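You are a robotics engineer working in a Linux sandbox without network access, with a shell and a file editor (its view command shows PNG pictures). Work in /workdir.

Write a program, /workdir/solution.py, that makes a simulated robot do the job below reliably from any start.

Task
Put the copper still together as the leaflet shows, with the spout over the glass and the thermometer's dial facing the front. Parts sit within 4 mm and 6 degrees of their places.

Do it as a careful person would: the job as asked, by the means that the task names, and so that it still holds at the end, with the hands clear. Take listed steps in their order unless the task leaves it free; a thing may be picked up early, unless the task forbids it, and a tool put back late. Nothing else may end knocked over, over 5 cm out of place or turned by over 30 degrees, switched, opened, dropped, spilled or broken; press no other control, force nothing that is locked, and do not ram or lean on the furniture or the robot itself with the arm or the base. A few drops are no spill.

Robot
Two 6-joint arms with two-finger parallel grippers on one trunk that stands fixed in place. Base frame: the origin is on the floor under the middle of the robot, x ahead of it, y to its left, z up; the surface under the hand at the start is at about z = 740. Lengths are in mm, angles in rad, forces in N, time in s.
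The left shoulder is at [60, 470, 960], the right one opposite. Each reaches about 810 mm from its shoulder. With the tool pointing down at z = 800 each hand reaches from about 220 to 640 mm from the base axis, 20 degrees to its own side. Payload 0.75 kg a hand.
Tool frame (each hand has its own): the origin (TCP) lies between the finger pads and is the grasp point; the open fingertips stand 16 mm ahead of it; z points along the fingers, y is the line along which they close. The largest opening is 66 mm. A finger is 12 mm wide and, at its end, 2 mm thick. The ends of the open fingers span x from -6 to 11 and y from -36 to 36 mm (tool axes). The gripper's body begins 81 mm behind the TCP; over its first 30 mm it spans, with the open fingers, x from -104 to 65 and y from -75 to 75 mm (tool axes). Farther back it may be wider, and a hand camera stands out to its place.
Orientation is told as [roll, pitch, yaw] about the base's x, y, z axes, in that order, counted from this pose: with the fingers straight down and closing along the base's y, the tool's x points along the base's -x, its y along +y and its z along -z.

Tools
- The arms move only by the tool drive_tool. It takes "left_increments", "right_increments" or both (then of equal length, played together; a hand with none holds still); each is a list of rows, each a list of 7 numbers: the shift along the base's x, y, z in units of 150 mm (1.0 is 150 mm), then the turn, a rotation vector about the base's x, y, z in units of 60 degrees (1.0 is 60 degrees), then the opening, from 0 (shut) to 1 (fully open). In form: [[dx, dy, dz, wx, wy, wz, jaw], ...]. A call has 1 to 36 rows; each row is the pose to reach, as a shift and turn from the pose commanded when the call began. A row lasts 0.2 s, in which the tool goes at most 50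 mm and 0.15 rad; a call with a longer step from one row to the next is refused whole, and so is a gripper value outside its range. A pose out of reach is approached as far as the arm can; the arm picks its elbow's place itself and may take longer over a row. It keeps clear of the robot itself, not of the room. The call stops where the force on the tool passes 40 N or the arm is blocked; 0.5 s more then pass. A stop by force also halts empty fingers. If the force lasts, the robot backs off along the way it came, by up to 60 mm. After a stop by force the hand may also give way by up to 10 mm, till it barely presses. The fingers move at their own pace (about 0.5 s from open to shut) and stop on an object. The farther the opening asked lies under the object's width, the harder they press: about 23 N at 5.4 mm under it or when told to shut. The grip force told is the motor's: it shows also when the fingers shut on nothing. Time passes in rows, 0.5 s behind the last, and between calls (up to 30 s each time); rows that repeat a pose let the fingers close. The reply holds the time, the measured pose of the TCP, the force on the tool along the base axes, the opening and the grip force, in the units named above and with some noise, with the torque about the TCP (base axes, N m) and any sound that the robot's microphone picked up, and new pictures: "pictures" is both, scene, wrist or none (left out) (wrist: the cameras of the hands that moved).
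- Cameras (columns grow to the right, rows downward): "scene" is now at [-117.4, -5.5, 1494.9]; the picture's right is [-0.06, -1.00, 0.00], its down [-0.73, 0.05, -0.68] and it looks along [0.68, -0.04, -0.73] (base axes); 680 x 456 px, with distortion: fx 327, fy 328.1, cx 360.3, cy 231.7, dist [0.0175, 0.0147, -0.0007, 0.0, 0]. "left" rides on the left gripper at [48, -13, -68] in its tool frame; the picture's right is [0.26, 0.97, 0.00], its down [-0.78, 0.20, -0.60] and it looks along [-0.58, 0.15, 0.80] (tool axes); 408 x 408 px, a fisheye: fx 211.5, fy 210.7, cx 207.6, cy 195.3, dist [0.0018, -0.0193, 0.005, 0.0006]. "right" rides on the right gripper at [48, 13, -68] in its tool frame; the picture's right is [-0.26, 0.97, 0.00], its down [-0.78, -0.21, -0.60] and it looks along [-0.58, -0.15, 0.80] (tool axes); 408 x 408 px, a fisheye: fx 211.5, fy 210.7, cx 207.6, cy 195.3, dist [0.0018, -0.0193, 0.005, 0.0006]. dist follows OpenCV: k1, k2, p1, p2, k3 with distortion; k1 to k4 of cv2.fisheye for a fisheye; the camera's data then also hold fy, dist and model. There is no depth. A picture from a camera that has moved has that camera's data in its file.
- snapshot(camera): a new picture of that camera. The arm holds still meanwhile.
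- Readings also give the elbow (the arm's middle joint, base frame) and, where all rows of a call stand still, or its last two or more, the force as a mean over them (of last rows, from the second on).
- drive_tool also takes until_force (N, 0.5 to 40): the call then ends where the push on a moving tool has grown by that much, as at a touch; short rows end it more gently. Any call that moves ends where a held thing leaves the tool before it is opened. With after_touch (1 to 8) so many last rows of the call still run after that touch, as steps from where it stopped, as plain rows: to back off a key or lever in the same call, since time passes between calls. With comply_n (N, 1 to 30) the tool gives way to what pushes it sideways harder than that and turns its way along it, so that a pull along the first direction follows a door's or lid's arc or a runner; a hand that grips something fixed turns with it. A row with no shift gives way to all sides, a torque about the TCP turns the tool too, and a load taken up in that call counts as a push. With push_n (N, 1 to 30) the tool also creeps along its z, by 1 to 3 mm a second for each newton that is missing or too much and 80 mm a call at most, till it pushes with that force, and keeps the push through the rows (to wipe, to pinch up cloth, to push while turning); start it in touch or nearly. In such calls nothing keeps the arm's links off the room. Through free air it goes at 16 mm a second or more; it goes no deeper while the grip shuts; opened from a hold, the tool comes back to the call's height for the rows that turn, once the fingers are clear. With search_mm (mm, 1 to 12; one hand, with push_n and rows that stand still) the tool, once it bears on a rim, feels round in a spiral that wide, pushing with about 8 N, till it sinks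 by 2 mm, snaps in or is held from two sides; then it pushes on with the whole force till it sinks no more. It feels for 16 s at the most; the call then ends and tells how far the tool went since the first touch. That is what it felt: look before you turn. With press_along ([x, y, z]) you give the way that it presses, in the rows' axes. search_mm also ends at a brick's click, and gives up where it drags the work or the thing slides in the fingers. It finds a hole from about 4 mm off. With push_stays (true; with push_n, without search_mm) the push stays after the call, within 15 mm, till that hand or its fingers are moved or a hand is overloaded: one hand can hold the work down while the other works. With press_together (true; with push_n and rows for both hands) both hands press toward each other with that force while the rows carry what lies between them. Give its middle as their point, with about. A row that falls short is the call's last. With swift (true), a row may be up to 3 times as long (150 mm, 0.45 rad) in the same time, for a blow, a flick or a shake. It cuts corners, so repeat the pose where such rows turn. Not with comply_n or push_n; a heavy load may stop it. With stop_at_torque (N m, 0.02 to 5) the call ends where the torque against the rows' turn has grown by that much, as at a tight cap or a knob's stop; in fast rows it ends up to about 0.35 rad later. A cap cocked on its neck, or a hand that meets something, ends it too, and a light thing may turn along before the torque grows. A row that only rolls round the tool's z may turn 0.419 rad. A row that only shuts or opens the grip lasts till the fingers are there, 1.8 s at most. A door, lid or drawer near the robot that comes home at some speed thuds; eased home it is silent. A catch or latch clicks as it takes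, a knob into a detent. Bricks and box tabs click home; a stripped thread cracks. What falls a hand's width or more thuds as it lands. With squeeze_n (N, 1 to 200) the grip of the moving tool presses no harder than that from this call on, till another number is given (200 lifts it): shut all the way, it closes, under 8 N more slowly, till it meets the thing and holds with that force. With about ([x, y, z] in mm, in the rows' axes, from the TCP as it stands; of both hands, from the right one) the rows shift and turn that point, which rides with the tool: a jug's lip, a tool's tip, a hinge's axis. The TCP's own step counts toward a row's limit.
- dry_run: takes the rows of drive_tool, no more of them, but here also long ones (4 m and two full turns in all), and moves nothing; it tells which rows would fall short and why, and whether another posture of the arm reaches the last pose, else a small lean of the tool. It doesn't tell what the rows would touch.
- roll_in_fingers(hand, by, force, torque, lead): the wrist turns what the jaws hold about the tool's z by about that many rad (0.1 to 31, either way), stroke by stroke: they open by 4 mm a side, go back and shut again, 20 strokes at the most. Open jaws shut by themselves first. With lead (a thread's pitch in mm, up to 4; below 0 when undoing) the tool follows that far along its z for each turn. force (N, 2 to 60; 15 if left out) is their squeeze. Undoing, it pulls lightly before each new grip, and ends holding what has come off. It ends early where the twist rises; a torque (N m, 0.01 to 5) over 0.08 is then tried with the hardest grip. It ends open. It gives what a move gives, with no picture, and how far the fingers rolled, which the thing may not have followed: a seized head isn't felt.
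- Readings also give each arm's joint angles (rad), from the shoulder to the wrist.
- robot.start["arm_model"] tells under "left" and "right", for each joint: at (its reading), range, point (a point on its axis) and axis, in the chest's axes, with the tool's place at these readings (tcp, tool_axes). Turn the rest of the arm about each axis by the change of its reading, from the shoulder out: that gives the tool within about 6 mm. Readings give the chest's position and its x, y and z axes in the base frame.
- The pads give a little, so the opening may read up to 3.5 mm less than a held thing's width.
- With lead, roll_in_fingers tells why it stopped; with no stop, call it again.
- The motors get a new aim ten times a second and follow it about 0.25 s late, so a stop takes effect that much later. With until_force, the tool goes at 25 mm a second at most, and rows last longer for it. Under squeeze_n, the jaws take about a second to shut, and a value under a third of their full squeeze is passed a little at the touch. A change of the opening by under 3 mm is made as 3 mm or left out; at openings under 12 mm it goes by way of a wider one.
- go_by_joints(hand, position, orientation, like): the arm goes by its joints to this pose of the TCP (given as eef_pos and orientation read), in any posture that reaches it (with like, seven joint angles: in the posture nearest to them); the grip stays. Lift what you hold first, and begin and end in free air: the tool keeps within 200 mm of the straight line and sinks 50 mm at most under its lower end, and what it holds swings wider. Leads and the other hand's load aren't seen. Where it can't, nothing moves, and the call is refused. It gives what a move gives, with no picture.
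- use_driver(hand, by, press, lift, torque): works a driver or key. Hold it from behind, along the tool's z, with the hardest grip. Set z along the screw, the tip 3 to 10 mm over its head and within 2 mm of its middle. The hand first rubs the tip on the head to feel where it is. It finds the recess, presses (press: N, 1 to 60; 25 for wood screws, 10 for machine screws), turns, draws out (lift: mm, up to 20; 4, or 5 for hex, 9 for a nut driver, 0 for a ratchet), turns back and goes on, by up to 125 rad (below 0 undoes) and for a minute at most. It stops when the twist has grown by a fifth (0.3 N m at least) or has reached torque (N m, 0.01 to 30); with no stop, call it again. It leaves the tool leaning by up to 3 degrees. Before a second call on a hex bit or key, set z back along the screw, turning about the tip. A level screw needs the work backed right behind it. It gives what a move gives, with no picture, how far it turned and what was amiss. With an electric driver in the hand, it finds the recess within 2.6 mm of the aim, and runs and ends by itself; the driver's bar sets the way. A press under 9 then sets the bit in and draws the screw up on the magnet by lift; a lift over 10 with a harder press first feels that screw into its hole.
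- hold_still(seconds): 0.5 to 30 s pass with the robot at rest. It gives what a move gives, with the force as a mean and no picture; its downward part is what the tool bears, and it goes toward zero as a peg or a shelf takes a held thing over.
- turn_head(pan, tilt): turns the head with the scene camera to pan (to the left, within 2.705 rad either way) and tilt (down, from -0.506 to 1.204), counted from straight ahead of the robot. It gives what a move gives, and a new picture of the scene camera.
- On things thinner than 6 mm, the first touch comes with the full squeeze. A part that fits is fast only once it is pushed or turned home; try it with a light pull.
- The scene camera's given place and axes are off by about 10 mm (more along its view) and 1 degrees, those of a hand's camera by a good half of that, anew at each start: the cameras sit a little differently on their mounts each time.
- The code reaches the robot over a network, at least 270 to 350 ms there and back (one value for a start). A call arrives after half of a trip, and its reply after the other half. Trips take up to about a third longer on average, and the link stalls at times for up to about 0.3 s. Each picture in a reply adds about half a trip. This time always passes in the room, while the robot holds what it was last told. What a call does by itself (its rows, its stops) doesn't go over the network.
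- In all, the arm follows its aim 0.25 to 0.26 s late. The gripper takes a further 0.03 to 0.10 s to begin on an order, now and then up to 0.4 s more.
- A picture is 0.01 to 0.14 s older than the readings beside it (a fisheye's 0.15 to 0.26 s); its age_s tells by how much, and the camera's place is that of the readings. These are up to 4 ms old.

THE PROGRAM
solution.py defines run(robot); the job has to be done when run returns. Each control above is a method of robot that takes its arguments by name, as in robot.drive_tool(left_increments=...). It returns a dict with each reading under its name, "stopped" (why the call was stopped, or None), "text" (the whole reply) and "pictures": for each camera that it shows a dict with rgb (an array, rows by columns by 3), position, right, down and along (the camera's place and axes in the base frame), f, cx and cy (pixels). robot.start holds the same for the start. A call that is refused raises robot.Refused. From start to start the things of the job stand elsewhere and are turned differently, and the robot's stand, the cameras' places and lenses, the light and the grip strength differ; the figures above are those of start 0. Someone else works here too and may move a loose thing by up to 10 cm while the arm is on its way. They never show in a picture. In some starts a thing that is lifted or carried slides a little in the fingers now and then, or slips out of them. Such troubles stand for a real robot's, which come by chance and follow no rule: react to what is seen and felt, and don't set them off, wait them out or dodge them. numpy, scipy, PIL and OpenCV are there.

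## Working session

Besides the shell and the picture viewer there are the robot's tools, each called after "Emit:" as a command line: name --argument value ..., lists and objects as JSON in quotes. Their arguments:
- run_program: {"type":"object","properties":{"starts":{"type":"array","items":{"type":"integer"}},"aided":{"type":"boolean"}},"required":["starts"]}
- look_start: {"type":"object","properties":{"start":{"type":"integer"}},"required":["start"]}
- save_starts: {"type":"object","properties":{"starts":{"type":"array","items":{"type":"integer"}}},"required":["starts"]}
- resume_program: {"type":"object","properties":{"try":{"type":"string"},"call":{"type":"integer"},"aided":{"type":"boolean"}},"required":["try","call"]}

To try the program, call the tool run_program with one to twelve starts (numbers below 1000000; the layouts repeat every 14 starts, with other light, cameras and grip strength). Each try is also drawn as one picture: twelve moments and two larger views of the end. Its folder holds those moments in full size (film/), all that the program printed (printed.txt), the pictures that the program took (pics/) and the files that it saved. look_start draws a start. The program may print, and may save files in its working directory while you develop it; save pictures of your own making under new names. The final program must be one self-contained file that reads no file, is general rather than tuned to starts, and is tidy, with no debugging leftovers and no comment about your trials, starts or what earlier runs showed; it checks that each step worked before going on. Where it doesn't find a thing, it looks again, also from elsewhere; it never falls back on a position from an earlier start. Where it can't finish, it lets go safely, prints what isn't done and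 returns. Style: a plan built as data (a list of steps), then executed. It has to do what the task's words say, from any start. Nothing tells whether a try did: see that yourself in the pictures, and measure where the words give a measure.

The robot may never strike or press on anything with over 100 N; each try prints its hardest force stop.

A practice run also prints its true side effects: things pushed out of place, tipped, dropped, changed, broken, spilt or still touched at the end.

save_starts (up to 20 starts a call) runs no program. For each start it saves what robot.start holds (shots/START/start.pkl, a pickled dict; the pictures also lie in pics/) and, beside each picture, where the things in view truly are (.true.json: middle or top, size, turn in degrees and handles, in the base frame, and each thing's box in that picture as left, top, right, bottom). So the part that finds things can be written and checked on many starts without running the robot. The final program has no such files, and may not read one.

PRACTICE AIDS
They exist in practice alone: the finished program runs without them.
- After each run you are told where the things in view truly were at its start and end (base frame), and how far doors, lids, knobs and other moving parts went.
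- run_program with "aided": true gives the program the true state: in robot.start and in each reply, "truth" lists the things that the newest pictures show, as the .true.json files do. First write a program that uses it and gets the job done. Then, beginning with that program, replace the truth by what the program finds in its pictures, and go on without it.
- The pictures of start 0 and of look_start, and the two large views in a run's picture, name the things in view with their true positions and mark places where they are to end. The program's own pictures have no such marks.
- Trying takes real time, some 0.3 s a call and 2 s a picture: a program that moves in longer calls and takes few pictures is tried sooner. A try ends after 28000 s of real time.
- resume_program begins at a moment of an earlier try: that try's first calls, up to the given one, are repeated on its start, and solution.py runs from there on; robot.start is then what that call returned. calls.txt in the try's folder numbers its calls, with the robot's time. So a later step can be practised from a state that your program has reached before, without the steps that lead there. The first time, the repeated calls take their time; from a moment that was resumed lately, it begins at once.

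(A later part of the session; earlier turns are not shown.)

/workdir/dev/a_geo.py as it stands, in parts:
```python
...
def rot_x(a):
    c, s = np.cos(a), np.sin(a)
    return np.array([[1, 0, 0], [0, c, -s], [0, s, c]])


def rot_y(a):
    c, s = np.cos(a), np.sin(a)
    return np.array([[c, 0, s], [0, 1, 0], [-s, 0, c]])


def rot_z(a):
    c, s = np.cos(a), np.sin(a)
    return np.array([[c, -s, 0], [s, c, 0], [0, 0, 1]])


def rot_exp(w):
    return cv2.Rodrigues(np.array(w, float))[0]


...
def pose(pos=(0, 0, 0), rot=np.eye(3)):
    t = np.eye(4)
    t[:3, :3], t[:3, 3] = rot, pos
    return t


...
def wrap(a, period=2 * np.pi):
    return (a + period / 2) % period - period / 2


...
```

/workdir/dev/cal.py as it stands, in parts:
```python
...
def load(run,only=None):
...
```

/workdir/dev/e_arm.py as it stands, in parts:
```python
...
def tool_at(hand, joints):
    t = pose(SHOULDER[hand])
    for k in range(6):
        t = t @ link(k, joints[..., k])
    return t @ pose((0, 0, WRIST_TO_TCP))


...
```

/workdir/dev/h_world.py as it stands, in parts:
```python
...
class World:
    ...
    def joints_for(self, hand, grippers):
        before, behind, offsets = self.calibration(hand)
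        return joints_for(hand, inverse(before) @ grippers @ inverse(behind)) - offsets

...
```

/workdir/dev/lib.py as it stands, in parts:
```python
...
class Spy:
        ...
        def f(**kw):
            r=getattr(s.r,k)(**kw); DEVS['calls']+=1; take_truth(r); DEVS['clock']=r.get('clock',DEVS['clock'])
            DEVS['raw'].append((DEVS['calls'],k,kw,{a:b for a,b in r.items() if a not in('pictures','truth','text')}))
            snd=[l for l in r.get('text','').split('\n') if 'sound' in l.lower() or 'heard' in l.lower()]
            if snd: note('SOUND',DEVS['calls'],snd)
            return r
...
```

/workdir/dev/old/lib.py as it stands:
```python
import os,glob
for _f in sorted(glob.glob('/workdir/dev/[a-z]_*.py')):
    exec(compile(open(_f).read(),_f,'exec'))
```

View /workdir/runs/015_start29/film.png

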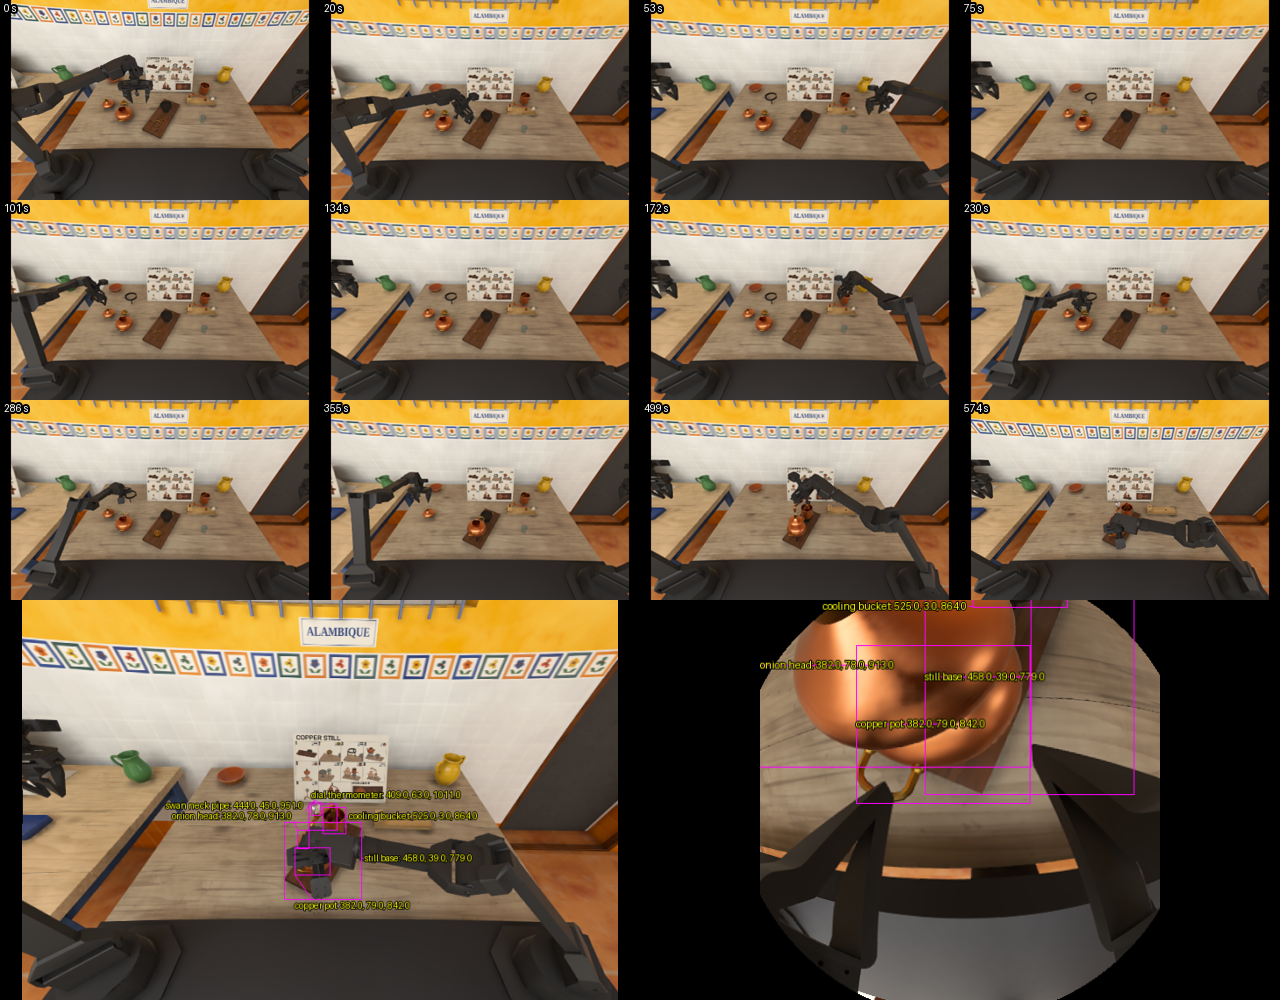

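```bash
cd /workdir/dev
cat > lg.sh <<'E'
#!/bin/bash
# brief log of runs matching the prefix
for d in /workdir/runs/$1*; do echo "== $d"; grep -E "^(STEP|HITCH|STOP|SOUND|END|Trace|[A-Za-z]*Error|  File|  plan)" $d/out.txt | sed -e "s/put the //; s/ in its place//; s/unsure: \[\]//; s/'//g" | cut -c1-${2:-120}; done
E
./lg.sh 015_start33; grep -E "^(STEP|    confirm|    over|    down|    closed)" ../runs/015_start29/out.txt | cut -c1-150
```

```text
== /workdir/runs/015_start33
STEP c0 t0 find the base and the parts unsure: [base, pot, bucket, head, holder, burner, glass, trivet, pipe, thermomete
STEP c23 t55 burner unsure: [base, pot, bucket, head, holder, burner, glass, trivet, pipe, thermometer]
STOP right None [right hand out of reach, approached as far as the arm can: row 22 (row 22: the arm is stretched; short 
HITCH the right arm was stopped
STEP c118 t407 burner unsure: [base, holder, thermometer]
  plan burner: left cost 0.9 (direct 0.9) width 47.6 swivel 0 tilt 8
HITCH the burner isnt where it was
STEP c137 t473 burner unsure: [burner]
  plan burner: left cost 0.9 (direct 0.9) width 47.6 swivel 0 tilt 8
STEP c164 t527 trivet 
  plan trivet: left cost 0.1 (direct 0.1) width 3.6 swivel 0 tilt 8
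STEP c188 t565 pot 
  plan pot: left cost 0.2 (direct 0.2) width 52.2 swivel 0 tilt 16
STEP c213 t609 head 
  plan head: left cost 0.3 (direct 0.3) width 20.8 swivel 0 tilt 16
HITCH the head doesnt go into its place
STEP c278 t704 burner unsure: [base, pot]
STEP c293 t728 pot 
  plan pot: right cost 0.0 (direct 0.0) width 52.2 swivel 0 tilt 1
STEP c321 t779 head 
  plan head: left cost 0.3 (direct 0.3) width 20.8 swivel 0 tilt 16
STEP c348 t829 glass 
  plan glass: right cost 3.1 (direct 3.1) width 7.0 swivel 0 tilt 32
HITCH the glass doesnt show in the fingers
STEP c371 t883 glass unsure: [glass]
  plan glass: right cost 3.1 (direct 3.1) width 7.0 swivel 0 tilt 32
HITCH the glass doesnt show in the fingers
STEP c408 t958 trivet unsure: [glass, trivet]
HITCH the trivet cant be found
STEP c453 t1158 trivet unsure: [trivet]
HITCH the trivet cant be found
STEP c478 t1288 trivet unsure: [trivet]
HITCH the trivet cant be found
STEP c503 t1414 trivet unsure: [trivet]
HITCH the trivet cant be found
STEP c528 t1537 trivet unsure: [trivet]
HITCH the trivet cant be found
STEP c553 t1659 trivet unsure: [trivet]
HITCH the trivet cant be found
STEP c578 t1780 trivet unsure: [trivet]
HITCH the trivet cant be found
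STEP c603 t1903 trivet unsure: [trivet]
HITCH the trivet cant be found
STEP c628 t2032 trivet unsure: [trivet]
HITCH the trivet cant be found
END clock 2170.7 real 2607 cpu 780
STEP c0 t0 find the base and the parts unsure: ['base', 'pot', 'bucket', 'head', 'holder', 'burner', 'glass', 'trivet', 'pipe', 'thermometer']
STEP c23 t53 put the burner in its place unsure: ['base', 'pot', 'bucket', 'head', 'holder', 'burner', 'glass', 'trivet', 'pipe', 'thermometer']
    confirm base: seen True moved 0.2 0.1 settled True [-3.6 -5.1  0.4] yaw 0.2 tilt 0.0/0
    confirm pot: seen True moved 1.2 0.1 settled True [-3.7 -4.8  0. ] yaw 0.2 tilt 0.1/0
    confirm bucket: seen True moved 2.9 47.2 settled True [-4.  -7.7  0. ] yaw 0.6 tilt 0.0/0
    confirm bucket: seen True moved 0.2 0.2 settled True [-4.2 -7.9  0.1] yaw 0.4 tilt 0.0/0
    confirm head: seen True moved 0.6 0.0 settled True [-2.9 -4.5  0.1] yaw 0.0 tilt 0.0/0
    confirm holder: seen True moved 0.8 0.0 settled True [-3.9 -6.8  0. ] yaw 0.1 tilt 0.0/0
    confirm burner: seen True moved 1.9 0.0 settled True [-3.  -5.2 -0. ] yaw 0.0 tilt 0.0/0
    confirm burner: seen True moved 1.1 0.0 settled True [-4.  -5.3  0. ] yaw -0.0 tilt 0.0/0
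    confirm glass: seen True moved 0.8 0.0 settled True [-4.8 -6.1  0. ] yaw -0.0 tilt 0.0/0
    confirm glass: seen True moved 0.2 0.0 settled True [-4.9 -6.1 -0. ] yaw 0.0 tilt 0.0/0
    confirm trivet: seen True moved 0.9 0.3 settled True [-4.1 -4.2 -0. ] yaw -0.2 tilt 0.1/0
    confirm pipe: seen True moved 0.1 0.0 settled True [-4.5 -6.4  0.4] yaw 0.1 tilt 0.0/0
    confirm thermometer: seen False moved 0.3 0.0 settled False [ 25.6 -23.3 -32.2] yaw -28.0 tilt 90.0/0
    confirm thermometer: seen True moved 38.3 128.4 settled False [ -0.2 -45.7 -24.1] yaw 13.4 tilt 62.7/0
    confirm thermometer: seen True moved 42.9 78.8 settled False [-3.1 -6.  -0.5] yaw -37.0 tilt 0.0/0
    confirm thermometer: seen True moved 1.5 37.2 settled False [-4.5 -6.5 -0.5] yaw 0.2 tilt 0.0/0
    confirm thermometer: seen True moved 0.5 4.3 settled True [-4.1 -6.8 -0.5] yaw -4.2 tilt 0.0/0
    closed: width 46.8 of 47.6, grip off [ 0.8 -0.   1.5  0.2  0.2 -0.1]
    over [ 1.2  0.8 10.3 -0.1 -0.4 -0.2] true [-85.4  -2.   25.5] yaw -41 tilt 1
    down [ 0.5  1.7  3.6  0.4  0.2 -0.1] [0.0, 2.8, 12.8] true [-84.1  -2.4  19.5] yaw -41 tilt 2
    over [ 1.7  2.5 11.3  0.9  0.1 -0. ] true [-83.6  -3.3  26.5] yaw -40 tilt 2
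    down [ 1.2  3.4  4.8  1.1 -0.  -0. ] [-7.0, 8.8, 10.3] true [-83.6  -3.3  20.5] yaw -40 tilt 2
    over [ 2.9  0.5  7.6  0.4 -0.1 -0.4] true [-85.8  -3.3  23.5] yaw -41 tilt 2
    down [ 1.   0.9  1.   0.3 -0.4 -0.1] [-5.8, 6.3, 7.2] true [-84.5  -1.5  16.5] yaw -41 tilt 1
STEP c104 t264 put the trivet in its place unsure: []
    closed: width 4.3 of 3.6, grip off [-1.2 -0.   1.8  0.3 -0.3 -0.1]
    over [ 1.8  0.3 12.1 -0.2 -0.3  0.3] true [-86.2   2.   20.5] yaw -120 tilt 1
    down [ 0.7 -0.2 -0.2 -0.4  0.3  0. ] [-1.3, 2.6, 7.6] true [-85.8   1.1   8.5] yaw -120 tilt 0
STEP c128 t303 put the pot in its place unsure: []
    closed: width 52.1 of 52.2, grip off [ 0.9  0.  -0.8  0.2 -0.1 -0.1]
    over [-2.8  2.7 16.2  0.5  0.5 -0.2] true [-83.2  -2.   75.5] yaw -0 tilt 1
    over [ 0.6 -0.9 13.  -0.1  0.1  0. ] true [-85.9   1.1  71.5] yaw -0 tilt 0
    down [ 0.4 -0.6 -0.4 -0.   0.3  0.1] [1.6, -0.7, 5.2] true [-85.9   1.1  58.5] yaw -0 tilt 0
STEP c151 t343 put the head in its place unsure: []
    closed: width 20.6 of 20.8, grip off [-0.5 -0.   0.2  0.3 -0.3  0.2]
    over [-1.5 -0.8 22.9 -0.3  0.6  0.5] true [-84.5   0.7 155.5] yaw 130 tilt 1
    over [ 0.2 -0.5 17.1 -0.2  0.2  0.2] true [-85.9   1.1 150.5] yaw 129 tilt 1
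    down [-0.3  0.4  1.1  0.   0.3 -0.2] [2.4, -3.8, 15.4] true [-86.8   0.7 134.5] yaw 129 tilt 0
STEP c173 t384 put the glass in its place unsure: []
    closed: width 4.3 of 7.0, grip off [-0.5  0.   1.3  0.   0.1 -0.1]
    over [ 1.1  0.8 10.3 -0.3 -0.2 -0.4] true [133.7   1.9  26.5] yaw -108 tilt 0
    down [ 0.1 -0.2  0.6  0.2  0.2 -0.4] [3.3, 1.5, 11.7] true [131.9   1.   16.5] yaw -108 tilt 1
STEP c196 t431 put the bucket in its place unsure: []
    closed: width 20.9 of 21.2, grip off [-0.9 -0.   0.9  0.3 -0.3 -0.2]
    over [ 0.9 -3.   6.1 -0.4 -0.  -0.1] true [56.  -2.5 78.5] yaw -0 tilt 0
    over [-0.9 -2.2  5.6 -0.3  0.1 -0. ] true [54.7 -2.1 78.5] yaw -0 tilt 0
    over [-1.5 -1.5  7.2 -0.2  0.2  0. ] true [54.2 -1.2 80.5] yaw -0 tilt 0
    down [ 1.  -1.4 -0.7  0.3 -0.  -0.1] [3.6, 3.7, 2.4] true [56.4 -1.2 72.5] yaw -0 tilt 0
STEP c224 t476 put the pipe in its place unsure: []
    closed: width 13.7 of 13.2, grip off [-0.4 -0.   0.2  0.1 -0.3 -0. ]
    over [-1.6  0.7 23.5  0.9  0.3  0.4] true [-17.    0.3 188. ] yaw -0 tilt 1
    over [-0.8 -0.2 13.  -0.5  0.   0. ] true [-15.7  -0.1 178. ] yaw -0 tilt 2
    over [ 0.2 -0.6 18.7  0.2 -0.  -0.1] true [-15.2  -1.  183. ] yaw -0 tilt 1
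    down [-0.3 -0.5  0.1  0.3 -0.1 -0. ] [7.2, 11.0, 2.3] true [-14.3  -0.6 165. ] yaw -1 tilt 0
STEP c247 t514 put the thermometer in its place unsure: []
    closed: width 32.6 of 34.0, grip off [ 1.1  0.   1.1 -0.5 -0.1 -0.2]
    over [-1.2 -0.8 19.3  0.4  0.1  0.2] true [-56.3  -1.8 301. ] yaw -1 tilt 1
    down [ 0.1  0.3 -1.8  0.5 -0.2  0.3] [1.3, 4.6, 9.0] true [-55.   0. 280.] yaw -1 tilt 1
STEP c266 t551 check the whole still unsure: []
STEP c273 t566 put the trivet in its place unsure: ['trivet']
    confirm trivet: seen True moved 0.3 0.0 settled True [-3.6 -5.6  0. ] yaw 0.2 tilt 0.1/0
```

```bash
cd /workdir/dev; awk '/^STEP c213/,/^STEP c348/' ../runs/015_start33/out.txt | grep -vE "^   #|dial|check" | cut -c1-140 | head -70
```

```text
STEP c213 t609 put the head in its place unsure: []
  plan head: left cost 0.3 (direct 0.3) width 20.8 swivel 0 tilt 16
    approach 28: off 47.4 mm 4.1 deg [ -1.1  -1.3 -47.4]
    approach 0: off 36.8 mm 0.8 deg [  3.    0.1 -36.7]
    approach 0: off 6.0 mm 0.5 deg [ 1.2 -1.6 -5.7]
    approach 0: off 2.0 mm 0.1 deg [-0.3 -1.9  0.6]
    closed: width 20.7 of 20.8, grip off [-1.4 -0.   1.   0.1 -0.   0. ]
  to base [-85.   0. 134.] 150
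    over [-1.1  3.3 20.7  0.5 -0.3 -0.3] true [-84.   -5.  152.5] yaw -84 tilt 1
    over [-1.9  0.6 15.1 -0.1  0.3 -0.2] true [-82.   -3.  147.5] yaw -84 tilt 1
    down [ 0.8  1.4  6.5  0.8 -0.3  0. ] [4.7, -9.8, 0.1] true [-85.   -3.  139.5] yaw -84 tilt 1
    over [-2.2  1.6 17.1  0.1  0.1 -0.2] true [-84.   -5.  150.5] yaw -84 tilt 0
      jump head 0.42 2.0 -> 0.51 [-2.2 -1.   0.4 -0.8  1.9  0. ]
      jump pot 0.64 2.8 -> 0.75 [ 0.8  0.  -0.5 -0.7  2.5  2.9]
    down [-7.3  1.6 13.2  1.5  1.5 -0.4] [2.7, -5.4, 20.0] true [-84.   -7.  145.5] yaw -84 tilt 2
    over [ 0.2  0.2 16.4 -0.2 -0.2  0. ] true [-90.   -4.  148.5] yaw -84 tilt 1
      jump pot 0.69 0.7 -> 0.78 [-0.1 -1.  -0.4  1.3  1.4  0.6]
    down [-2.3  5.1 14.9  1.2 -1.  -0.2] [4.2, -8.8, 6.2] true [-91.   -6.  146.5] yaw -84 tilt 1
    over [-4.5  4.2 15.4 -0.1 -0.1  0.3] true [-90.   -5.  146.5] yaw -84 tilt 0
    over [-1.5 -0.7 14.5 -0.3 -0.1  0.2] true [-90.    1.  146.5] yaw -84 tilt 0
    down [ 0.5  1.8 13.7  1.1 -1.1 -0.1] [4.1, -9.2, 8.2] true [-93.    1.  146.5] yaw -85 tilt 1
    over [-0.6 -1.5 17.5 -0.2 -0.  -0.3] true [-91.    2.  149.5] yaw -85 tilt 1
      jump head 0.41 0.9 -> 0.51 [ 1.4 -3.9  0.1 -3.2 -1.1  0. ]
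      jump pot 0.35 2.2 -> 0.69 [ 2.8 -2.9  2.1 -2.4  1.2 -1.5]
    down [ 2.8 -5.4 12.1 -1.6 -2.3 -0.5] [1.9, -7.1, 18.2] true [-96.    5.  145.5] yaw -85 tilt 3
      jump pot 0.11 0.2 -> 0.82 [-3.4  0.4 -2.  -1.  -1.8  1.7]
    over [ 3.   1.5 17.8 -0.2  0.5 -0.1] true [-95.   -1.  150.5] yaw -85 tilt 1
    over [ 1.3  0.4 19.8  0.3  0.1  0. ] true [-92.   -1.  152.5] yaw -85 tilt 1
    down [-0.1  3.7 14.1  1.4 -0.7 -0. ] [4.3, -10.7, 7.5] true [-93.   -4.  146.5] yaw -85 tilt 1
    over [-4.   1.1 17.4  0.3  0.  -0. ] true [-90.   -3.  149.5] yaw -85 tilt 1
      jump pot 0.34 0.7 -> 0.79 [ 2.8 -0.1  0.9  0.2  2.9  0.3]
    down [-5.2  1.5 14.6  1.9 -0.8 -0.1] [1.4, -3.5, 19.2] true [-95.   -3.  146.5] yaw -85 tilt 2
      jump pot 0.63 1.9 -> 0.90 [-1.6 -0.8 -0.7  0.3 -3.2  0.6]
    over [ 3.2  5.7 14.1  0.   0.3  0.1] true [-99.   -2.  146.5] yaw -85 tilt 1
    over [-3.3  2.3 19.1 -0.  -0.1  0.1] true [-93.   -2.  151.5] yaw -85 tilt 0
    over [-0.5  1.  20.2  0.4 -0.2  0.1] true [-95.    0.  152.5] yaw -85 tilt 1
      jump head 0.51 1.9 -> 0.61 [-0.5 -1.9 -0.3 -1.7  0.4 -0. ]
    down [ 2.4  2.4 14.5  0.4 -0.5 -0.4] [1.6, -3.9, 19.3] true [-97.    1.  146.5] yaw -85 tilt 0
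HITCH the head doesn't go into its place
STEP c278 t704 put the burner in its place unsure: ['base', 'pot']
  to None [480. 200. 740.] 0
    over [-0.   0.8  5.5 -0.  -0.3  0.1] true [ 180.  -140.     4.5] yaw 36 tilt 0
    down [ 1.3 -1.1  1.1 -0.4 -0.3 -0. ] [-5.3, 4.4, 4.3] true [ 179.  -142.     0.5] yaw 36 tilt 0
    confirm base: seen True moved 0.1 0.1 settled True [1.1 0.7 0.4] yaw -0.8 tilt 0.1/0
    confirm pot: seen True moved 1.1 0.4 settled True [ 0.  -0.7 -2.3] yaw -0.2 tilt 1.2/0
STEP c293 t728 put the pot in its place unsure: []
  plan pot: right cost 0.0 (direct 0.0) width 52.2 swivel 0 tilt 1
    approach 28: off 39.3 mm 2.9 deg [ -0.7  -3.7 -39.2]
    approach 0: off 26.2 mm 0.8 deg [ -2.2  -0.8 -26.1]
    approach 0: off 5.2 mm 0.1 deg [ 0.5 -5.   1.5]
    approach 0: off 4.7 mm 0.3 deg [-2.1 -2.   3.7]
    approach 0: off 4.5 mm 0.3 deg [-2.2 -1.8  3.5]
    closed: width 52.2 of 52.2, grip off [-3.2 -0.   1.9  0.1 -0.1  0.1]
  to base [-85.   0.  58.] 0
    over [ 3.3 -2.3 18.  -0.3 -0.3 -0.1] true [-80.   -2.   76.5] yaw -1 tilt 0
    over [ 1.3 -3.3 15.4 -0.3 -0.3 -0.1] true [-83.   -3.   73.5] yaw -1 tilt 0
    down [-0.4 -2.3  0.1  0.  -0.1 -0.1] [0.3, -0.1, 12.4] true [-84.   -2.   58.5] yaw -1 tilt 0
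STEP c321 t779 put the head in its place unsure: []
  plan head: left cost 0.3 (direct 0.3) width 20.8 swivel 0 tilt 16
    approach 28: off 42.0 mm 1.9 deg [ -5.   -4.9 -41.4]
    approach 0: off 25.7 mm 0.2 deg [ -0.7  -0.6 -25.7]
    approach 0: off 3.5 mm 0.6 deg [ 1.6  0.4 -3.1]
    approach 0: off 1.9 mm 0.2 deg [ 1.6 -0.8 -0.5]
    closed: width 21.9 of 20.8, grip off [ 0.6 -0.  -0.6 -0.1 -0.2  0. ]
  to base [-85.   0. 134.] -150
    over [ 2.   1.2 19.  -0.2 -0.5 -0.1] true [-86.   -3.  151.5] yaw -25 tilt 1
    down [ 4.7  1.7 13.5 -0.1 -1.9 -0. ] [6.8, -9.9, 7.2] true [-87.   -5.  145.5] yaw -25 tilt 2
    over [ 0.4  0.5 15.4  0.  -0.1 -0.4] true [-85.   -2.  147.5] yaw -26 tilt 0
    down [ 1.5  2.2  1.9  0.3 -0.8  0.1] [2.8, -3.6, 15.9] true [-85.   -3.  134.5] yaw -26 tilt 0
STEP c348 t829 put the glass in its place unsure: []
```

```bash
cd /workdir/dev; awk '/^STEP c348/,/^STEP c453/' ../runs/015_start33/out.txt | grep -vE "dial|check" | cut -c1-170 | head -60
```

```text
STEP c348 t829 put the glass in its place unsure: []
  plan glass: right cost 3.1 (direct 3.1) width 7.0 swivel 0 tilt 32
   #142 c353 r righ 0.82/0.4 base 0.86/0.6 buck 0.61/0.7 glas 0.38/1.1 hold 0.90/0.6 glass [-0.8 -0.9 -0. ] yaw -0.0 tilt 0.1/0
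    approach 28: off 44.0 mm 2.3 deg [  2.1   2.5 -43.9]
   #143 c355 r righ 0.84/0.5 base 0.56/0.4 buck 0.64/0.7 glas 0.36/0.7 glass [-0.8 -0.9 -0. ] yaw 0.0 tilt 0.1/0
    approach 0: off 30.2 mm 0.2 deg [ -0.7   0.3 -30.2]
   #144 c357 r righ 0.90/0.6 BASE! 0.13/0.2 buck 0.82/0.2 glas 0.35/0.8 glass [-0.8 -0.9  0. ] yaw -0.0 tilt 0.1/0
    approach 0: off 4.3 mm 0.2 deg [-0.7  0.9  4.1]
   #145 c359 r righ 0.90/0.6 BASE! 0.05/0.1 buck 0.83/0.3 glas 0.37/0.7 glass [-0.7 -0.9  0. ] yaw -0.0 tilt 0.1/0
    approach 0: off 4.1 mm 0.6 deg [-0.5  0.9  4. ]
   #146 c361 r righ 0.90/0.6 base 0.35/0.1 buck 0.71/0.2 glas 0.36/0.6 glass [-0.7 -0.9  0.1] yaw -0.0 tilt 0.1/0
    approach 0: off 0.5 mm 0.2 deg [ 0.4 -0.2  0.3]
    closed: width 4.1 of 7.0, grip off [-0.2 -0.  -0.2 -0.2  0.   0.1]
   #147 c364 r glas 0.36/0.8 base 0.41/0.8 buck 0.48/0.3 glass [ 0.3 -1.4  0.4] yaw 0.0 tilt 1.1/1
  to base [131.3   0.   16.3] 170
   #148 c367 r glas 0.33/2.0 base 0.80/1.2 glass [ 0.5 -0.6  0.3] yaw -0.0 tilt 3.2/3
   #149 c369 r glas 0.34/1.4 base 0.76/1.1 glass [-0.5 -0.1 -0.1] yaw 0.0 tilt 0.6/0
    over [-3.2 -0.2  7.2  0.5  0.  -0. ] true [135.   -3.   23.5] yaw -36 tilt 0
      swing glass 0.34 [-0.2 -0.7  0.3 -0.2  0.6  0.2]
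   #150 c371 r GLAS! 0.32/0.5 base 0.79/0.6 glass [ 0.2 -0.7  0.1] yaw -0.0 tilt 0.8/1
HITCH the glass doesn't show in the fingers
STEP c371 t883 put the glass in its place unsure: ['glass']
   #151 c372 r glas 0.34/0.7 base 0.79/0.4 glass [0.1 0.2 0.4] yaw -0.0 tilt 0.9/1
  to None [ 420. -200.  740.] 0
   #152 c375 r glas 0.55/1.4 base 0.42/0.4 buck 0.63/1.0 pot 0.61/1.1 TRIV! 0.25/0.4 glass [ 1.6 -2.   1. ] yaw -0.1 tilt 4.3/5
   #153 c377 r glas 0.48/0.8 BASE! 0.30/0.3 buck 0.52/0.4 glass [ 1.1 -1.6  1.3] yaw 0.0 tilt 0.5/1
    over [ 3.1  1.2  7.3 -0.4 -0.2  0.4] true [-217.   -84.     6.5] yaw 65 tilt 1
   #154 c379 r glas 0.49/0.5 BASE! 0.31/0.3 buck 0.50/0.8 glass [ 1.5 -1.1  1.3] yaw -0.0 tilt 0.8/0
    over [ 4.9  1.   9.3  0.2 -0.8  0.2] true [-218.   -85.     8.5] yaw 65 tilt 0
   #155 c381 r glas 0.48/0.5 BASE! 0.31/0.8 buck 0.64/0.7 glass [ 1.6 -1.6  0.5] yaw 0.0 tilt 0.4/1
    over [ 0.7  0.6  3.5  0.4 -0.1  0.1] true [-218.   -81.     3.5] yaw 65 tilt 1
   #156 c383 r glas 0.44/0.9 BASE! 0.33/0.9 buck 0.62/0.7 glass [ 1.3 -1.5  0.3] yaw 0.0 tilt 0.0/0
    down [-1.7  0.5  0.3  0.   0.  -0. ] [-8.2, -5.0, 11.6] true [-218.   -79.     0.5] yaw 65 tilt 0
   #157 c386 r righ 0.64/1.0 base 0.48/0.6 buck 0.61/0.7 pot 0.50/0.4 triv 0.35/0.2 glas 0.52/1.0 head 0.73/0.4 glass [ 1.1 -1.2  0.8] yaw -0.0 tilt 0.5/0
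   #158 c389 r righ 0.41/0.4 base 0.74/0.5 pot 0.63/0.6 head 0.45/1.1 buck 0.44/0.5 base [ 0.9 -0.  -0.1] yaw -0.6 tilt 0.2/0
    confirm base: seen True moved 0.1 0.0 settled True [ 0.9 -0.  -0.1] yaw -0.6 tilt 0.2/0
   #159 c391 r righ 0.76/0.4 base 0.51/0.6 buck 0.50/0.6 pot 0.42/0.8 TRIV! 0.28/0.7 glas 0.65/0.7 head 0.41/0.5 glass [ 1.  -1.1  0.5] yaw -0.0 tilt 0.5/0
    confirm glass: seen True moved 0.2 0.1 settled True [ 1.  -1.1  0.5] yaw -0.0 tilt 0.5/0
  plan glass: right cost 3.1 (direct 3.1) width 7.0 swivel 0 tilt 32
      jump glass 0.37 0.9 -> 0.45 [-4.1  1.  -3.1  0.2  0.8 -0. ]
   #160 c394 r righ 0.73/0.7 base 0.60/0.3 buck 0.59/0.4 pot 0.66/0.8 TRIV! 0.25/1.3 glas 0.45/1.3 glass [-2.6 -0.1 -2.5] yaw 0.0 tilt 0.6/0
    approach 28: off 54.0 mm 0.8 deg [  1.5  -0.6 -54. ]
   #161 c396 r righ 0.74/0.8 base 0.52/0.5 buck 0.58/0.5 pot 0.41/0.4 TRIV! 0.25/0.8 glas 0.38/1.2 BURN! 0.22/0.4 glass [-2.2 -0.1 -1.7] yaw 0.0 tilt 1.1/0
    approach 0: off 30.7 mm 1.3 deg [ -1.4  -1.  -30.7]
   #162 c398 r righ 0.81/0.7 base 0.52/0.4 buck 0.45/0.8 glas 0.44/1.3 triv 0.38/0.5 BURN! 0.32/0.2 glass [-1.9 -0.2 -1.3] yaw -0.0 tilt 1.2/0
    approach 0: off 4.2 mm 0.4 deg [ 0.7 -0.7  4.1]
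   #163 c400 r righ 0.83/0.8 base 0.53/0.3 buck 0.47/0.6 glas 0.47/0.9 TRIV! 0.30/0.4 BURN! 0.33/0.2 glass [-1.8 -0.3 -1.3] yaw -0.0 tilt 1.4/0
    approach 0: off 4.2 mm 0.2 deg [-1.5  0.1  3.9]
   #164 c402 r righ 0.83/0.7 base 0.53/0.4 buck 0.50/0.5 glas 0.43/0.6 triv 0.34/0.5 burn 0.34/0.3 glass [-1.8 -0.3 -1.2] yaw -0.0 tilt 1.5/0
    approach 0: off 5.1 mm 0.7 deg [-0.8  0.3  5.1]
    closed: width 4.2 of 7.0, grip off [-2.1  0.   0.2 -0.3 -0.3 -0.1]
      jump glass 0.42 2.1 -> 0.49 [-5.1  0.2  1.5 -1.   1.3  0. ]
   #165 c406 r glas 0.49/1.3 base 0.52/0.5 buck 0.60/1.0 pot 0.72/0.6 TRIV! 0.32/0.5 glass [-1.8 -0.4 -0.3] yaw -0.0 tilt 3.0/2
  to base [131.3   0.   16.3] 140
      swing glass 0.37 [ 2.9 -2.9 -0.  -1.8 -0.9 -0.4]
   #166 c408 r GLAS! 0.26/2.1 base 0.81/0.6 glass [ 3.5 -0.4 -0.1] yaw -0.1 tilt 4.0/4
HITCH the glass doesn't show in the fingers
STEP c408 t958 put the trivet in its place unsure: ['glass', 'trivet']
      swing glass 0.38 [ 2.8 -2.9 -0.3 -1.8 -1.1 -0.4]
   #167 c409 r GLAS! 0.27/2.3 base 0.80/0.8 glass [ 3.2 -0.7  0.3] yaw -0.1 tilt 4.0/4
```

```bash
cd /workdir/dev; cat > t20.py <<'E'
from lib import *
from scipy.optimize import least_squares
def reading(r,h):
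    a,b,c=r[f'{h}_orientation']; return pose(r[f'{h}_eef_pos'],rot_z(c)@rot_y(b)@rot_x(a)@FINGERS_DOWN)
def chain(run,h):
    raw,fol=pickle.load(open(f'/workdir/runs/{run}/raw.pkl','rb')); st=pickle.load(open(f'/workdir/runs/{run}/start.pkl','rb'))
    F={f['call']:f for f in fol if f['hand']==h}
    p=np.zeros(3); R=np.eye(3); out=[]; T0=reading(st,h)
    for n,k,kw,r in raw:
        if k=='drive_tool' and f'{h}_increments' in kw:
            rows=np.array(kw[f'{h}_increments'])
            P=p+rows[:,:3]*150; RR=np.array([rot_exp(w*60*DEG)@R for w in rows[:,3:6]]); p,R=P[-1],RR[-1]
            if r['stopped'] or (n in F and not F[n]['done']): break
            out.append(dict(n=n,P=P,R=RR,q=np.array(r[f'{h}_joint angles']),T=reading(r,h),f=F.get(n),clock=r['clock'],force=r[f'{h}_contact_force'],w=r[f'{h}_width']))
    return T0,out
if __name__=='__main__':
    np.set_printoptions(precision=1,suppress=True,linewidth=200)
    T0,out=chain('015_start33','left')
    for o in out[25:100]:
        C=pose(T0[:3,3]+o['P'][-1],o['R'][-1]@T0[:3,:3]); qc=joints_for('left',C); f=o['f']
        if f is None: print(o['n'],'jaw',(qc-joints_for('left',o['T']))*1e3); continue
        print(o['n'],(qc-f['end'])*1e3,'want',(f['path'][-1]-f['start'])*1e3,'miss',(f['end']-f['path'][-1])*1e3,f['held'] or '','' if f['free'] else 'touch')
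E
python t20.py | sed 's/  */ /g' | cut -c1-170 | head -60
```

```text
138 [ 4.3 25.5 -27.4 -17.7 6. 13.7] want [ -6.4 -8.8 -19.9 3.1 34.4 -1.4] miss [-2.9 0.5 8.7 3.8 -7.1 -4.7] 
139 jaw [ 4.6 22.4 -23.3 -18.2 3. 12.2]
141 [-12.9 21.3 5.5 20. -21.4 -26.1] want [ 239.3 -101.5 145.9 -175.8 -95. 2264.3] miss [ 5.8 19.9 -39. -21.7 56.6 19.5] 
143 [ 6. 15.7 5.7 -17.4 -28.1 7.6] want [ -59.5 43.3 -80.6 120.1 121.2 -2921.2] miss [ -1.6 28.3 -38.2 6.2 61.4 -0.4] 
144 jaw [ 5.5 15.1 2.8 -17.5 -24.7 7.3]
146 [ 8.6 17.2 10.3 -20.7 -31.6 14.6] want [ 8.3 71.3 95.3 8.8 -214.4 -16. ] miss [ 2.3 -1. -9.2 0.5 9.1 -1.6] 
148 [ 8.8 21.4 4.3 -26.1 -25.1 23.3] want [ 1.4 61.8 31.4 11.4 -90.5 -8.4] miss [ 0. -4.6 3. 3.7 -4.3 -6.2] 
150 jaw [ 8.7 20.5 3.9 -26. -23.8 24.1]
151 [ 9.8 -23.3 -7.4 -25.1 -14.2 30.5] want [ 0.3 -89.6 -8.5 -10.5 97.4 15.7] miss [-1.4 1.3 1.8 -1.8 -7.1 -7.9] burner 
153 jaw [ -5.7 19.9 -37. 7.2 10.1 2.6]
154 [ -8.3 17. -26.1 23.1 -3.7 -8.6] want [-1200.5 649. -1283.8 -197.6 416.7 3278.7] miss [ 5.1 51.9 -65.6 0. 70.3 0.3] burner 
156 [-11.9 -33.3 0. 20.8 -18.3 -10.5] want [ -6.5 -9.5 45.3 -0.6 -82.7 -0.3] miss [ 3.6 13.9 -39.4 2.5 22. -0.9] burner 
158 [ -9.5 -38.7 -2.3 18.7 -10.4 -10.9] want [-5.8 -4.4 17.2 2.5 -4.7 -4.5] miss [ -1.6 9.4 -18. 9.5 2.8 -4.6] burner 
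160 [ -4.4 9.3 5.8 15. -20.9 -7. ] want [ 0.9 17.3 5.6 -10.2 -13.4 4.3] miss [-0.9 -1.8 -9.4 3.2 7.6 -0.7] burner touch
162 jaw [ -4.8 8.5 -10. 19.3 -4.8 -9.2]
163 [ -5.7 -41.1 -3.7 25.4 -10.9 -13.4] want [ 4.4 -71.7 6.3 6.4 63.2 -1.6] miss [ 0.3 10.5 -16.7 -4.4 11.9 1.2] 
165 [ -0.6 -24.1 54.8 0.7 -60.7 -1.6] want [ 663.7 -98. -8.6 180.6 106.6 1520.4] miss [ 7.7 51.7 -100.6 -38.9 84.7 15.9] 
166 jaw [ -1. -28.2 54.2 -0.1 -61.8 -2.9]
168 [ -4.3 -15.2 38.8 8.5 -55.7 -6.2] want [ -1.8 5.9 156. 42. -203.3 -23.6] miss [-1.3 -9.8 6.1 -8.3 -0.5 6.3] 
170 [ 1.2 -11.6 38.3 0.7 -64.2 -1.8] want [ 5. 56.9 -5.5 7.7 -46.8 -8.5] miss [-0.9 -8.5 -2.4 7.1 4.2 -3.7] 
172 [ -2.4 -14.7 34.7 -4.2 -57.9 -1.7] want [-0.9 9.6 0.2 -7.7 -1.2 0.2] miss [-1.5 -0.6 -3.2 4.7 -4.4 -2.7] touch
174 [ -2.1 -19.3 44.1 -2.1 -57.4 -0.9] want [-0.3 -0.3 3.8 -4.1 5.3 0.3] miss [-1.9 5.1 5.2 2.5 2.3 -2.9] touch
176 [ -1.7 -69. 49.8 -1.7 -68.2 -0.6] want [ 0. -6.2 -3.5 -3. -3. -0.1] miss [ -2.6 10.8 -17.8 2.2 8.1 -2.9] touch
177 jaw [ -1.4 -65.2 44. 0.5 -60.3 -0.9]
178 [ -1.2 -80.5 43.7 0.7 -56.5 0.8] want [ 0.2 -39.8 -40.3 -2.4 79.6 8.9] miss [ -0.2 23.6 -15. -1. 4.9 1.1] trivet 
180 [ -3.8 -10.3 29.6 12.3 -56.5 -11.6] want [-725.6 -213.2 359.4 41.4 -110.9 -288.5] miss [ 2.5 -11.4 10.7 10.4 6.1 4.4] trivet 
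182 [ -3.5 -12.2 25.8 3.9 -53.7 -9.3] want [ -3.4 43.7 -3.1 -11.4 -43.3 -8.7] miss [-0.5 -0.1 -1.9 6.8 -4.6 -3.4] trivet 
184 [ -2.2 -2.8 26. 7.3 -53.2 -11.2] want [ -1.9 28.2 3.6 -4.7 -20.5 -3.8] miss [ -1.5 -10.9 13.1 -0.4 -3.8 -0.2] trivet touch
186 jaw [ -2.4 -9.1 28.1 6.1 -54.1 -10.7]
187 [ -4.4 -49.3 12. 7.3 -42.1 -5.5] want [ -7.3 -65.7 -6.7 -3.9 66.8 3.8] miss [ 0.8 -12. 3.8 -1.3 -3.3 0.4] 
189 [ 9.3 -33.2 33.3 -10.2 -57.7 16.4] want [ 572.5 -594.6 802.7 28.9 -379.2 583.9] miss [ -0.8 -14.9 -25.4 -25.1 25.5 14.7] 
190 jaw [ 6.7 -27.7 27.1 -10.9 -55.2 14.1]
192 [ 3.9 7.8 27.1 -6.5 -59.6 1.8] want [ 12.9 146.5 30.5 46. -161.3 -35.5] miss [ 5.2 10.2 0.1 -3.6 3.7 11. ] 
194 [ 2.9 14.6 7.2 3.7 -57.1 -3.6] want [ 0.3 63.2 -9.5 17.8 -64.7 -24.7] miss [-2.8 -3.9 8.3 -9.8 -2.9 7.6] 
196 jaw [ 4.8 14.6 7.2 -8.3 -51.9 9.6]
197 [ 3. -40.8 1.6 -13.3 -40.5 17.7] want [ 0.3 -71.4 -30.2 -25.7 99.6 32.7] miss [ 1.6 5.7 9.6 7.6 -10.9 -10.7] pot 
199 jaw [ -7.7 13. -34.3 6.9 10.7 -10.2]
200 [ 4.9 -12.9 33.3 -29. -39.5 20. ] want [ -514.9 444.4 -984. -354. 541.6 -5071.2] miss [ 12.6 50.8 -56.8 -26.2 45.1 15.3] pot 
202 [ 3.9 -58.9 14.2 -25.2 -27.2 17.9] want [-13.9 -35. 69. 27.9 -61.7 -15.8] miss [ 1.1 5.2 1.3 -1.3 -4.8 -0.7] pot 
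204 [ 7. -57.2 24.6 -33.2 -36.2 29.6] want [ -3.7 1.8 40.8 0.1 -44.7 7. ] miss [-2.8 -6.1 -7.7 5.7 6.4 -4.6] pot touch
206 [ 7.8 -59.1 13.3 -32. -32. 25.4] want [ 0. -4.3 -12.3 1.1 16.4 -2.8] miss [ -2.9 2.4 -12.8 5.8 10.2 -6.9] pot 
207 [ 11.2 -54.9 8.7 -26.9 -12.8 19.4] want [ 3.2 -3.9 -0. -7.9 12.6 3.8] miss [ -1.9 -3.1 4.1 -6.2 -13.2 7.1] pot 
209 [ 8.1 -7.5 25.6 -26.1 -31.1 22.7] want [ -0.5 11.4 35.5 3.7 -35.5 -3.5] miss [ 1.4 -5.9 3. -1.1 -1.8 -1.6] pot touch
211 jaw [ 8. -5.7 16.9 -26.7 -26. 21.4]
212 [ 9.9 -46.5 12.3 -27.9 -25.3 21.8] want [ 11.4 -59.1 -11. 0.4 66.8 0.4] miss [ 1.1 -7.3 -12.9 1.1 7.1 1.4] 
214 jaw [ -6.4 -20.1 33.8 25.3 -34.8 -10.4]
215 [ -5.5 -44. 77.4 20. -64.4 -16.9] want [ 840.8 192.2 -219.1 435.3 283. 4096.6] miss [ -12.6 76.4 -124.6 28.2 111.7 10.2] 
216 jaw [ -5.6 -47.6 81.6 12.9 -66.7 -17. ]
218 [ -3.4 -61. 42.2 16.3 -53.5 -18.1] want [ 37.1 -39. 218.6 -32.8 -243.3 -22.1] miss [ -2.2 -19. 6.1 3.7 4. -3. ] 
220 [ -1.2 -5.5 34.4 16.2 -51.2 -15. ] want [ 14. 54.5 16.6 -0.8 -59.9 -0.6] miss [ -2.1 -22.3 21.8 0.2 -7. -2.5] 
222 [ -2. -6.1 19. 15.7 -42.5 -12.6] want [ 0.3 24.4 -27.7 -0.1 12.1 2.3] miss [-1.4 -6.8 14.7 0.1 -4.8 -3.4] touch
224 jaw [ -1.7 -7.1 18.6 15.6 -39.2 -12. ]
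225 [ -3.9 -66.5 26.6 17.5 -43.9 -12.8] want [ 0.2 -40.6 -40.8 -5.3 78.1 23.4] miss [ 2. 9.5 -1.3 -1.9 0.1 -0.7] head 
227 [ 3.9 -25.9 58. -9.8 -69.4 5.5] want [-987.7 -175.9 -141.6 -172.1 57.1 1173.1] miss [ 18.5 27. -45. -41.3 45.4 13.4] head 
229 [ 0.9 -66. 44.8 -4.5 -56.8 -0.8] want [ -21.7 -27.1 112.8 46.8 -111.6 -26.2] miss [ 3.2 -2.3 -3.8 -3.2 -4.6 8.6] head 
231 [ 2.4 -25.7 49.7 -9.1 -53.4 -1.2] want [-5.1 3.9 3. 2. 4.8 -9.7] miss [-1.4 3.6 0.1 4.5 0.5 2.9] head 
233 [ 5.7 -66.7 69.7 -11.8 -73.3 4.6] want [ -2.1 -4.5 69.1 -0.2 -67.6 -14.4] miss [ -3.9 -1.5 -25.8 3.1 14.1 -3.6] head touch
235 [ 6. -63.6 43.4 -12.7 -56.8 11.2] want [ 0. 0.7 -21.2 -0.7 20.4 2.6] miss [ -2.4 0.3 -14.8 0.9 5.8 -5.2] head 
236 [ 6.2 -24.3 42.4 -13.5 -53.2 4.7] want [ 4.1 15.5 -32.2 -6.5 40.1 12.5] miss [ 1.1 0.3 -0.3 3. -3.3 3.7] head 
238 [ 0.1 9.1 44.3 -19.7 -45.8 -5.1] want [ -3.8 -1.6 69.5 1. -65.5 -16.4] miss [ 0.8 -29.3 11.2 11.4 -17.5 7.1] head touch
```

```bash
cd /workdir/dev; cat > t21.py <<'E'
from t20 import *
import sys
MASS=dict(pot=4.3,head=2,bucket=3,burner=1,trivet=1.5,glass=.3,pipe=1,thermometer=.3)
def feats(h,q,held):
    T=tool_at(h,q); rad=np.array([np.cos(q[0]),np.sin(q[0]),0])
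    up=.3*np.sin(q[1])+.06*np.cos(q[1]); fo=.3*np.sin(q[1]+q[2]); tl=.2*T[:3,2]@rad
    return up,fo,tl,MASS.get(held,0)
def setup(run,h):
    T0,out=chain(run,h)
    held=None
    for o in out:
        if o['f']: held=o['f']['held']
        o['held']=held
    P=np.concatenate([o['P'] for o in out]); R=np.concatenate([o['R'] for o in out]); ends=np.cumsum([len(o['P']) for o in out])-1
    use=np.array([bool(o['f']) and o['f']['free'] for o in out]); Q=np.array([joints_for(h,o['T']) for o in out])
    return T0,out,P,R,ends,use,Q
def cmds(h,T0,P,R,x):
    C=np.zeros((len(P),4,4)); C[:,3,3]=1; C[:,:3,3]=T0[:3,3]+x[:3]+P; C[:,:3,:3]=R@T0[:3,:3]@rot_exp(x[3:6]*1e-3)
    return joints_for(h,C)
def play(qc,w):
    q=qc[0].copy(); out=[]
    for c in qc: q=np.clip(q,c-w,c+w); out.append(q)
    return np.array(out)
if __name__=='__main__':
  for run,h in [('015_start33','left'),('015_start29','left'),('015_start29','right'),('014_start2','left'),('014_start8','left'),('014_start10','left'),('014_start10','right')]:
    T0,out,P,R,ends,use,Q=setup(run,h)
    Fe=np.array([feats(h,q,o['held']) for q,o in zip(Q,out)]); up,fo,tl,m=Fe.T
    def model(x,level):
        qc=cmds(h,T0,P,R,x); w=np.abs(x[6:12])*1e-3; qp=play(qc,w)[ends]; side=(qc[ends]-qp)/w
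        if level>0: qp=qp+x[12:18]*1e-3
        if level>1:
            qp[:,1]+=1e-3*(x[18]*up+x[19]*fo+x[20]*tl+x[21]*m*(up+fo+tl)); qp[:,2]+=1e-3*(x[22]*fo+x[23]*tl+x[24]*m*(fo+tl)); qp[:,4]+=1e-3*(x[25]*tl+x[26]*m*tl)
        if level>2: qp[:,1]-=1e-3*side[:,1]*(x[27]*(up+fo+tl-.5))
        return qp
    def res(x,level): 
        d=tool_at(h,model(x,level)); T=tool_at(h,Q)
        return np.c_[d[:,:3,3]-T[:,:3,3],Rotation.from_matrix(d[:,:3,:3]@T[:,:3,:3].transpose(0,2,1)).as_rotvec()*200][use]
    x=np.r_[np.zeros(6),JOINT_PLAY*1e3,np.zeros(16)]
    print(run,h,use.sum())
    for level in range(4):
        x=least_squares(lambda x:np.r_[res(x,level).ravel(),x[12:]*.02],x,loss='soft_l1',f_scale=2,diff_step=None,x_scale=1,max_nfev=12).x
        print('  ',level,res(x,level).std(0),'q',(wrap(model(x,level)-Q)[use]).std(0)*1e3)
    print('     C0',x[:6],'play',x[6:12],'off',x[12:18],'grav',x[18:])
E
time python t21.py | sed 's/  */ /g'
```

```text
015_start33 left 155
 0 [2.6 1.7 6.5 3. 2.6 0.8] q [ 5.7 18.4 24.2 13.3 21.2 13.6]
 1 [1.4 1.4 4.8 1.3 1.5 0.6] q [3.6 9.5 9.4 4. 6.3 5.1]
 2 [1.4 1.2 4.5 1. 1.3 0.6] q [3.3 8.7 9.3 3.5 5.8 4.6]
 3 [1.4 1.2 4.5 1. 1.3 0.6] q [3.3 8.6 9.4 3.4 5.9 4.6]
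 C0 [ -0.1 0.9 7.5 15.4 -12.7 1.6] play [ 2.9 20.4 6.5 1.6 4.2 1.3] off [ 0.1 6.1 1.3 -1.1 -1.3 -0.2] grav [ 58.5 24.8 1.9 0.5 14.9 19.8 7.5 13.8 -22.7 17.3]
015_start29 left 51
 0 [2.4 1.9 4.9 2.4 2.7 0.7] q [ 6.3 16. 22. 20.8 16.9 23.5]
 1 [0.9 0.8 2.8 0.8 0.9 0.6] q [1.8 5.8 6.9 2.8 6.5 4.1]
 2 [0.6 0.5 1.4 0.5 0.6 0.6] q [1.3 3.5 4.1 2.5 4.2 3.4]
 3 [0.6 0.5 1.4 0.5 0.6 0.6] q [1.3 3.5 4.1 2.5 4.2 3.4]
 C0 [ -0.6 0.3 8.5 14.9 -12.8 -0.1] play [ 2.2 21.5 8.8 1.5 5.2 2.7] off [-0.1 9.9 5. -0.3 -1. 0.1] grav [66. 2.9 15.1 4.7 10.6 -0.5 0.7 16.2 12.6 11.7]
015_start29 right 56
 0 [2.7 1.8 7.3 3.5 4. 1. ] q [ 3.9 24.6 35.8 15.4 31.5 17.8]
 1 [0.8 1.3 4. 1.3 1.7 0.6] q [2.9 8.2 7.7 5.9 6.6 5.9]
 2 [0.7 0.7 1.9 0.6 0.8 0.6] q [1.8 4. 5.1 3.7 4.4 4.6]
 3 [0.7 0.7 1.8 0.6 0.7 0.6] q [1.9 3.9 5. 3.7 4.4 4.7]
 C0 [ -0.3 -0.1 10.1 13.8 -17.2 -1.1] play [ 2.7 18.7 6.5 3.7 4.7 2.6] off [-0.7 8.2 -0.3 -0.6 -1.2 0.1] grav [48.2 25.1 22. 7.3 13.6 8.2 1.9 45.6 7.2 19. ]
014_start2 left 16
 0 [2.7 1.6 3.7 2. 1.4 0.6] q [ 4. 12.3 17.5 6. 10.7 5.1]
 1 [1.1 1.5 1.8 0.5 0.9 0.5] q [3.9 5.2 8.1 3. 5. 4.4]
 2 [1.1 1.4 1.4 0.5 0.6 0.6] q [3.5 4.9 8.3 2.5 5.1 3.6]
 3 [1.1 1.4 1.1 0.4 0.6 0.6] q [3.5 5.2 8.6 2.4 5.1 3.6]
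 C0 [ 1.2 -0.9 10.9 18. -11.6 -0.7] play [ 1.6 20.9 10.2 4.2 6.7 1.9] off [ 0.1 3.3 9.4 -0.4 -8.5 -0. ] grav [82.5 28.2 -6.1 0. 15.2 28.1 -0. 17.8 0. 35.3]
014_start8 left 97
 0 [2.7 1.9 5.9 3.3 3. 0.7] q [ 4.9 14.8 21. 11.7 16.2 10.9]
 1 [1.1 1.3 3.4 1. 1.2 0.6] q [2.4 6.2 7.6 4.3 5.5 4.6]
 2 [0.8 1. 2.4 0.7 0.9 0.6] q [2.1 4.7 6.2 3.5 4.8 4.2]
 3 [0.8 1. 2.5 0.7 0.9 0.6] q [2.1 4.8 6.2 3.5 4.7 4.2]
 C0 [ -0.4 1. 7.6 15.3 -11.2 -0.8] play [ 2.3 20.6 8.7 2.2 5.5 2.3] off [-1.4 3.4 9.1 -0.7 -1.2 0. ] grav [71.9 21.1 -6.3 3.6 -5.7 30.9 3.1 1. 39.8 11.5]
014_start10 left 63
 0 [2.5 2.1 7. 4.1 2.3 0.7] q [ 5.8 19.3 28. 15.7 19.3 13.6]
 1 [1.3 1.5 3.7 1. 1.3 0.5] q [ 2.9 7.1 10.9 2.9 8.3 4.1]
 2 [1.3 1. 1.6 0.6 0.6 0.5] q [2.5 6. 9.2 2.4 5.9 3.9]
 3 [1.2 0.9 1.5 0.6 0.5 0.5] q [2.5 5.7 9. 2.4 5.7 3.9]
 C0 [ 0.7 0.5 7.3 12.9 -15.7 -1.1] play [ 2.2 22.1 9.9 1.9 6.7 2.2] off [-1.4 6.8 2.4 0.1 -0.2 0. ] grav [ 73.5 11.1 1.9 2.4 15.8 13.3 3.9 43.2 -22.5 25.7]
014_start10 right 72
 0 [1.7 1.7 6. 4.5 2. 0.7] q [ 4.9 17.1 24. 13.8 17.3 10.4]
 1 [1.1 1.4 3.7 1.3 1.1 0.5] q [ 2.4 7.8 10.6 2.7 8.7 3.8]
 2 [0.9 1. 1.5 0.7 0.6 0.5] q [2.2 4.5 7.3 2.6 5.5 3.7]
 3 [0.9 1. 1.5 0.7 0.6 0.5] q [2.2 4.5 7.4 2.7 5.6 3.7]
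 C0 [ 0.3 -0.3 8.9 -18.6 -14.7 -0. ] play [ 2.6 20.1 12.6 1.5 7.7 2.1] off [ 0.8 -4.3 16.7 -1.2 0.5 0.1] grav [ 59.9 46.5 -7.9 3.3 -24.3 19.6 3.6 -1.8 -25.2 7.6]
real	0m31.045s
user	0m30.297s
sys	0m0.061s
```

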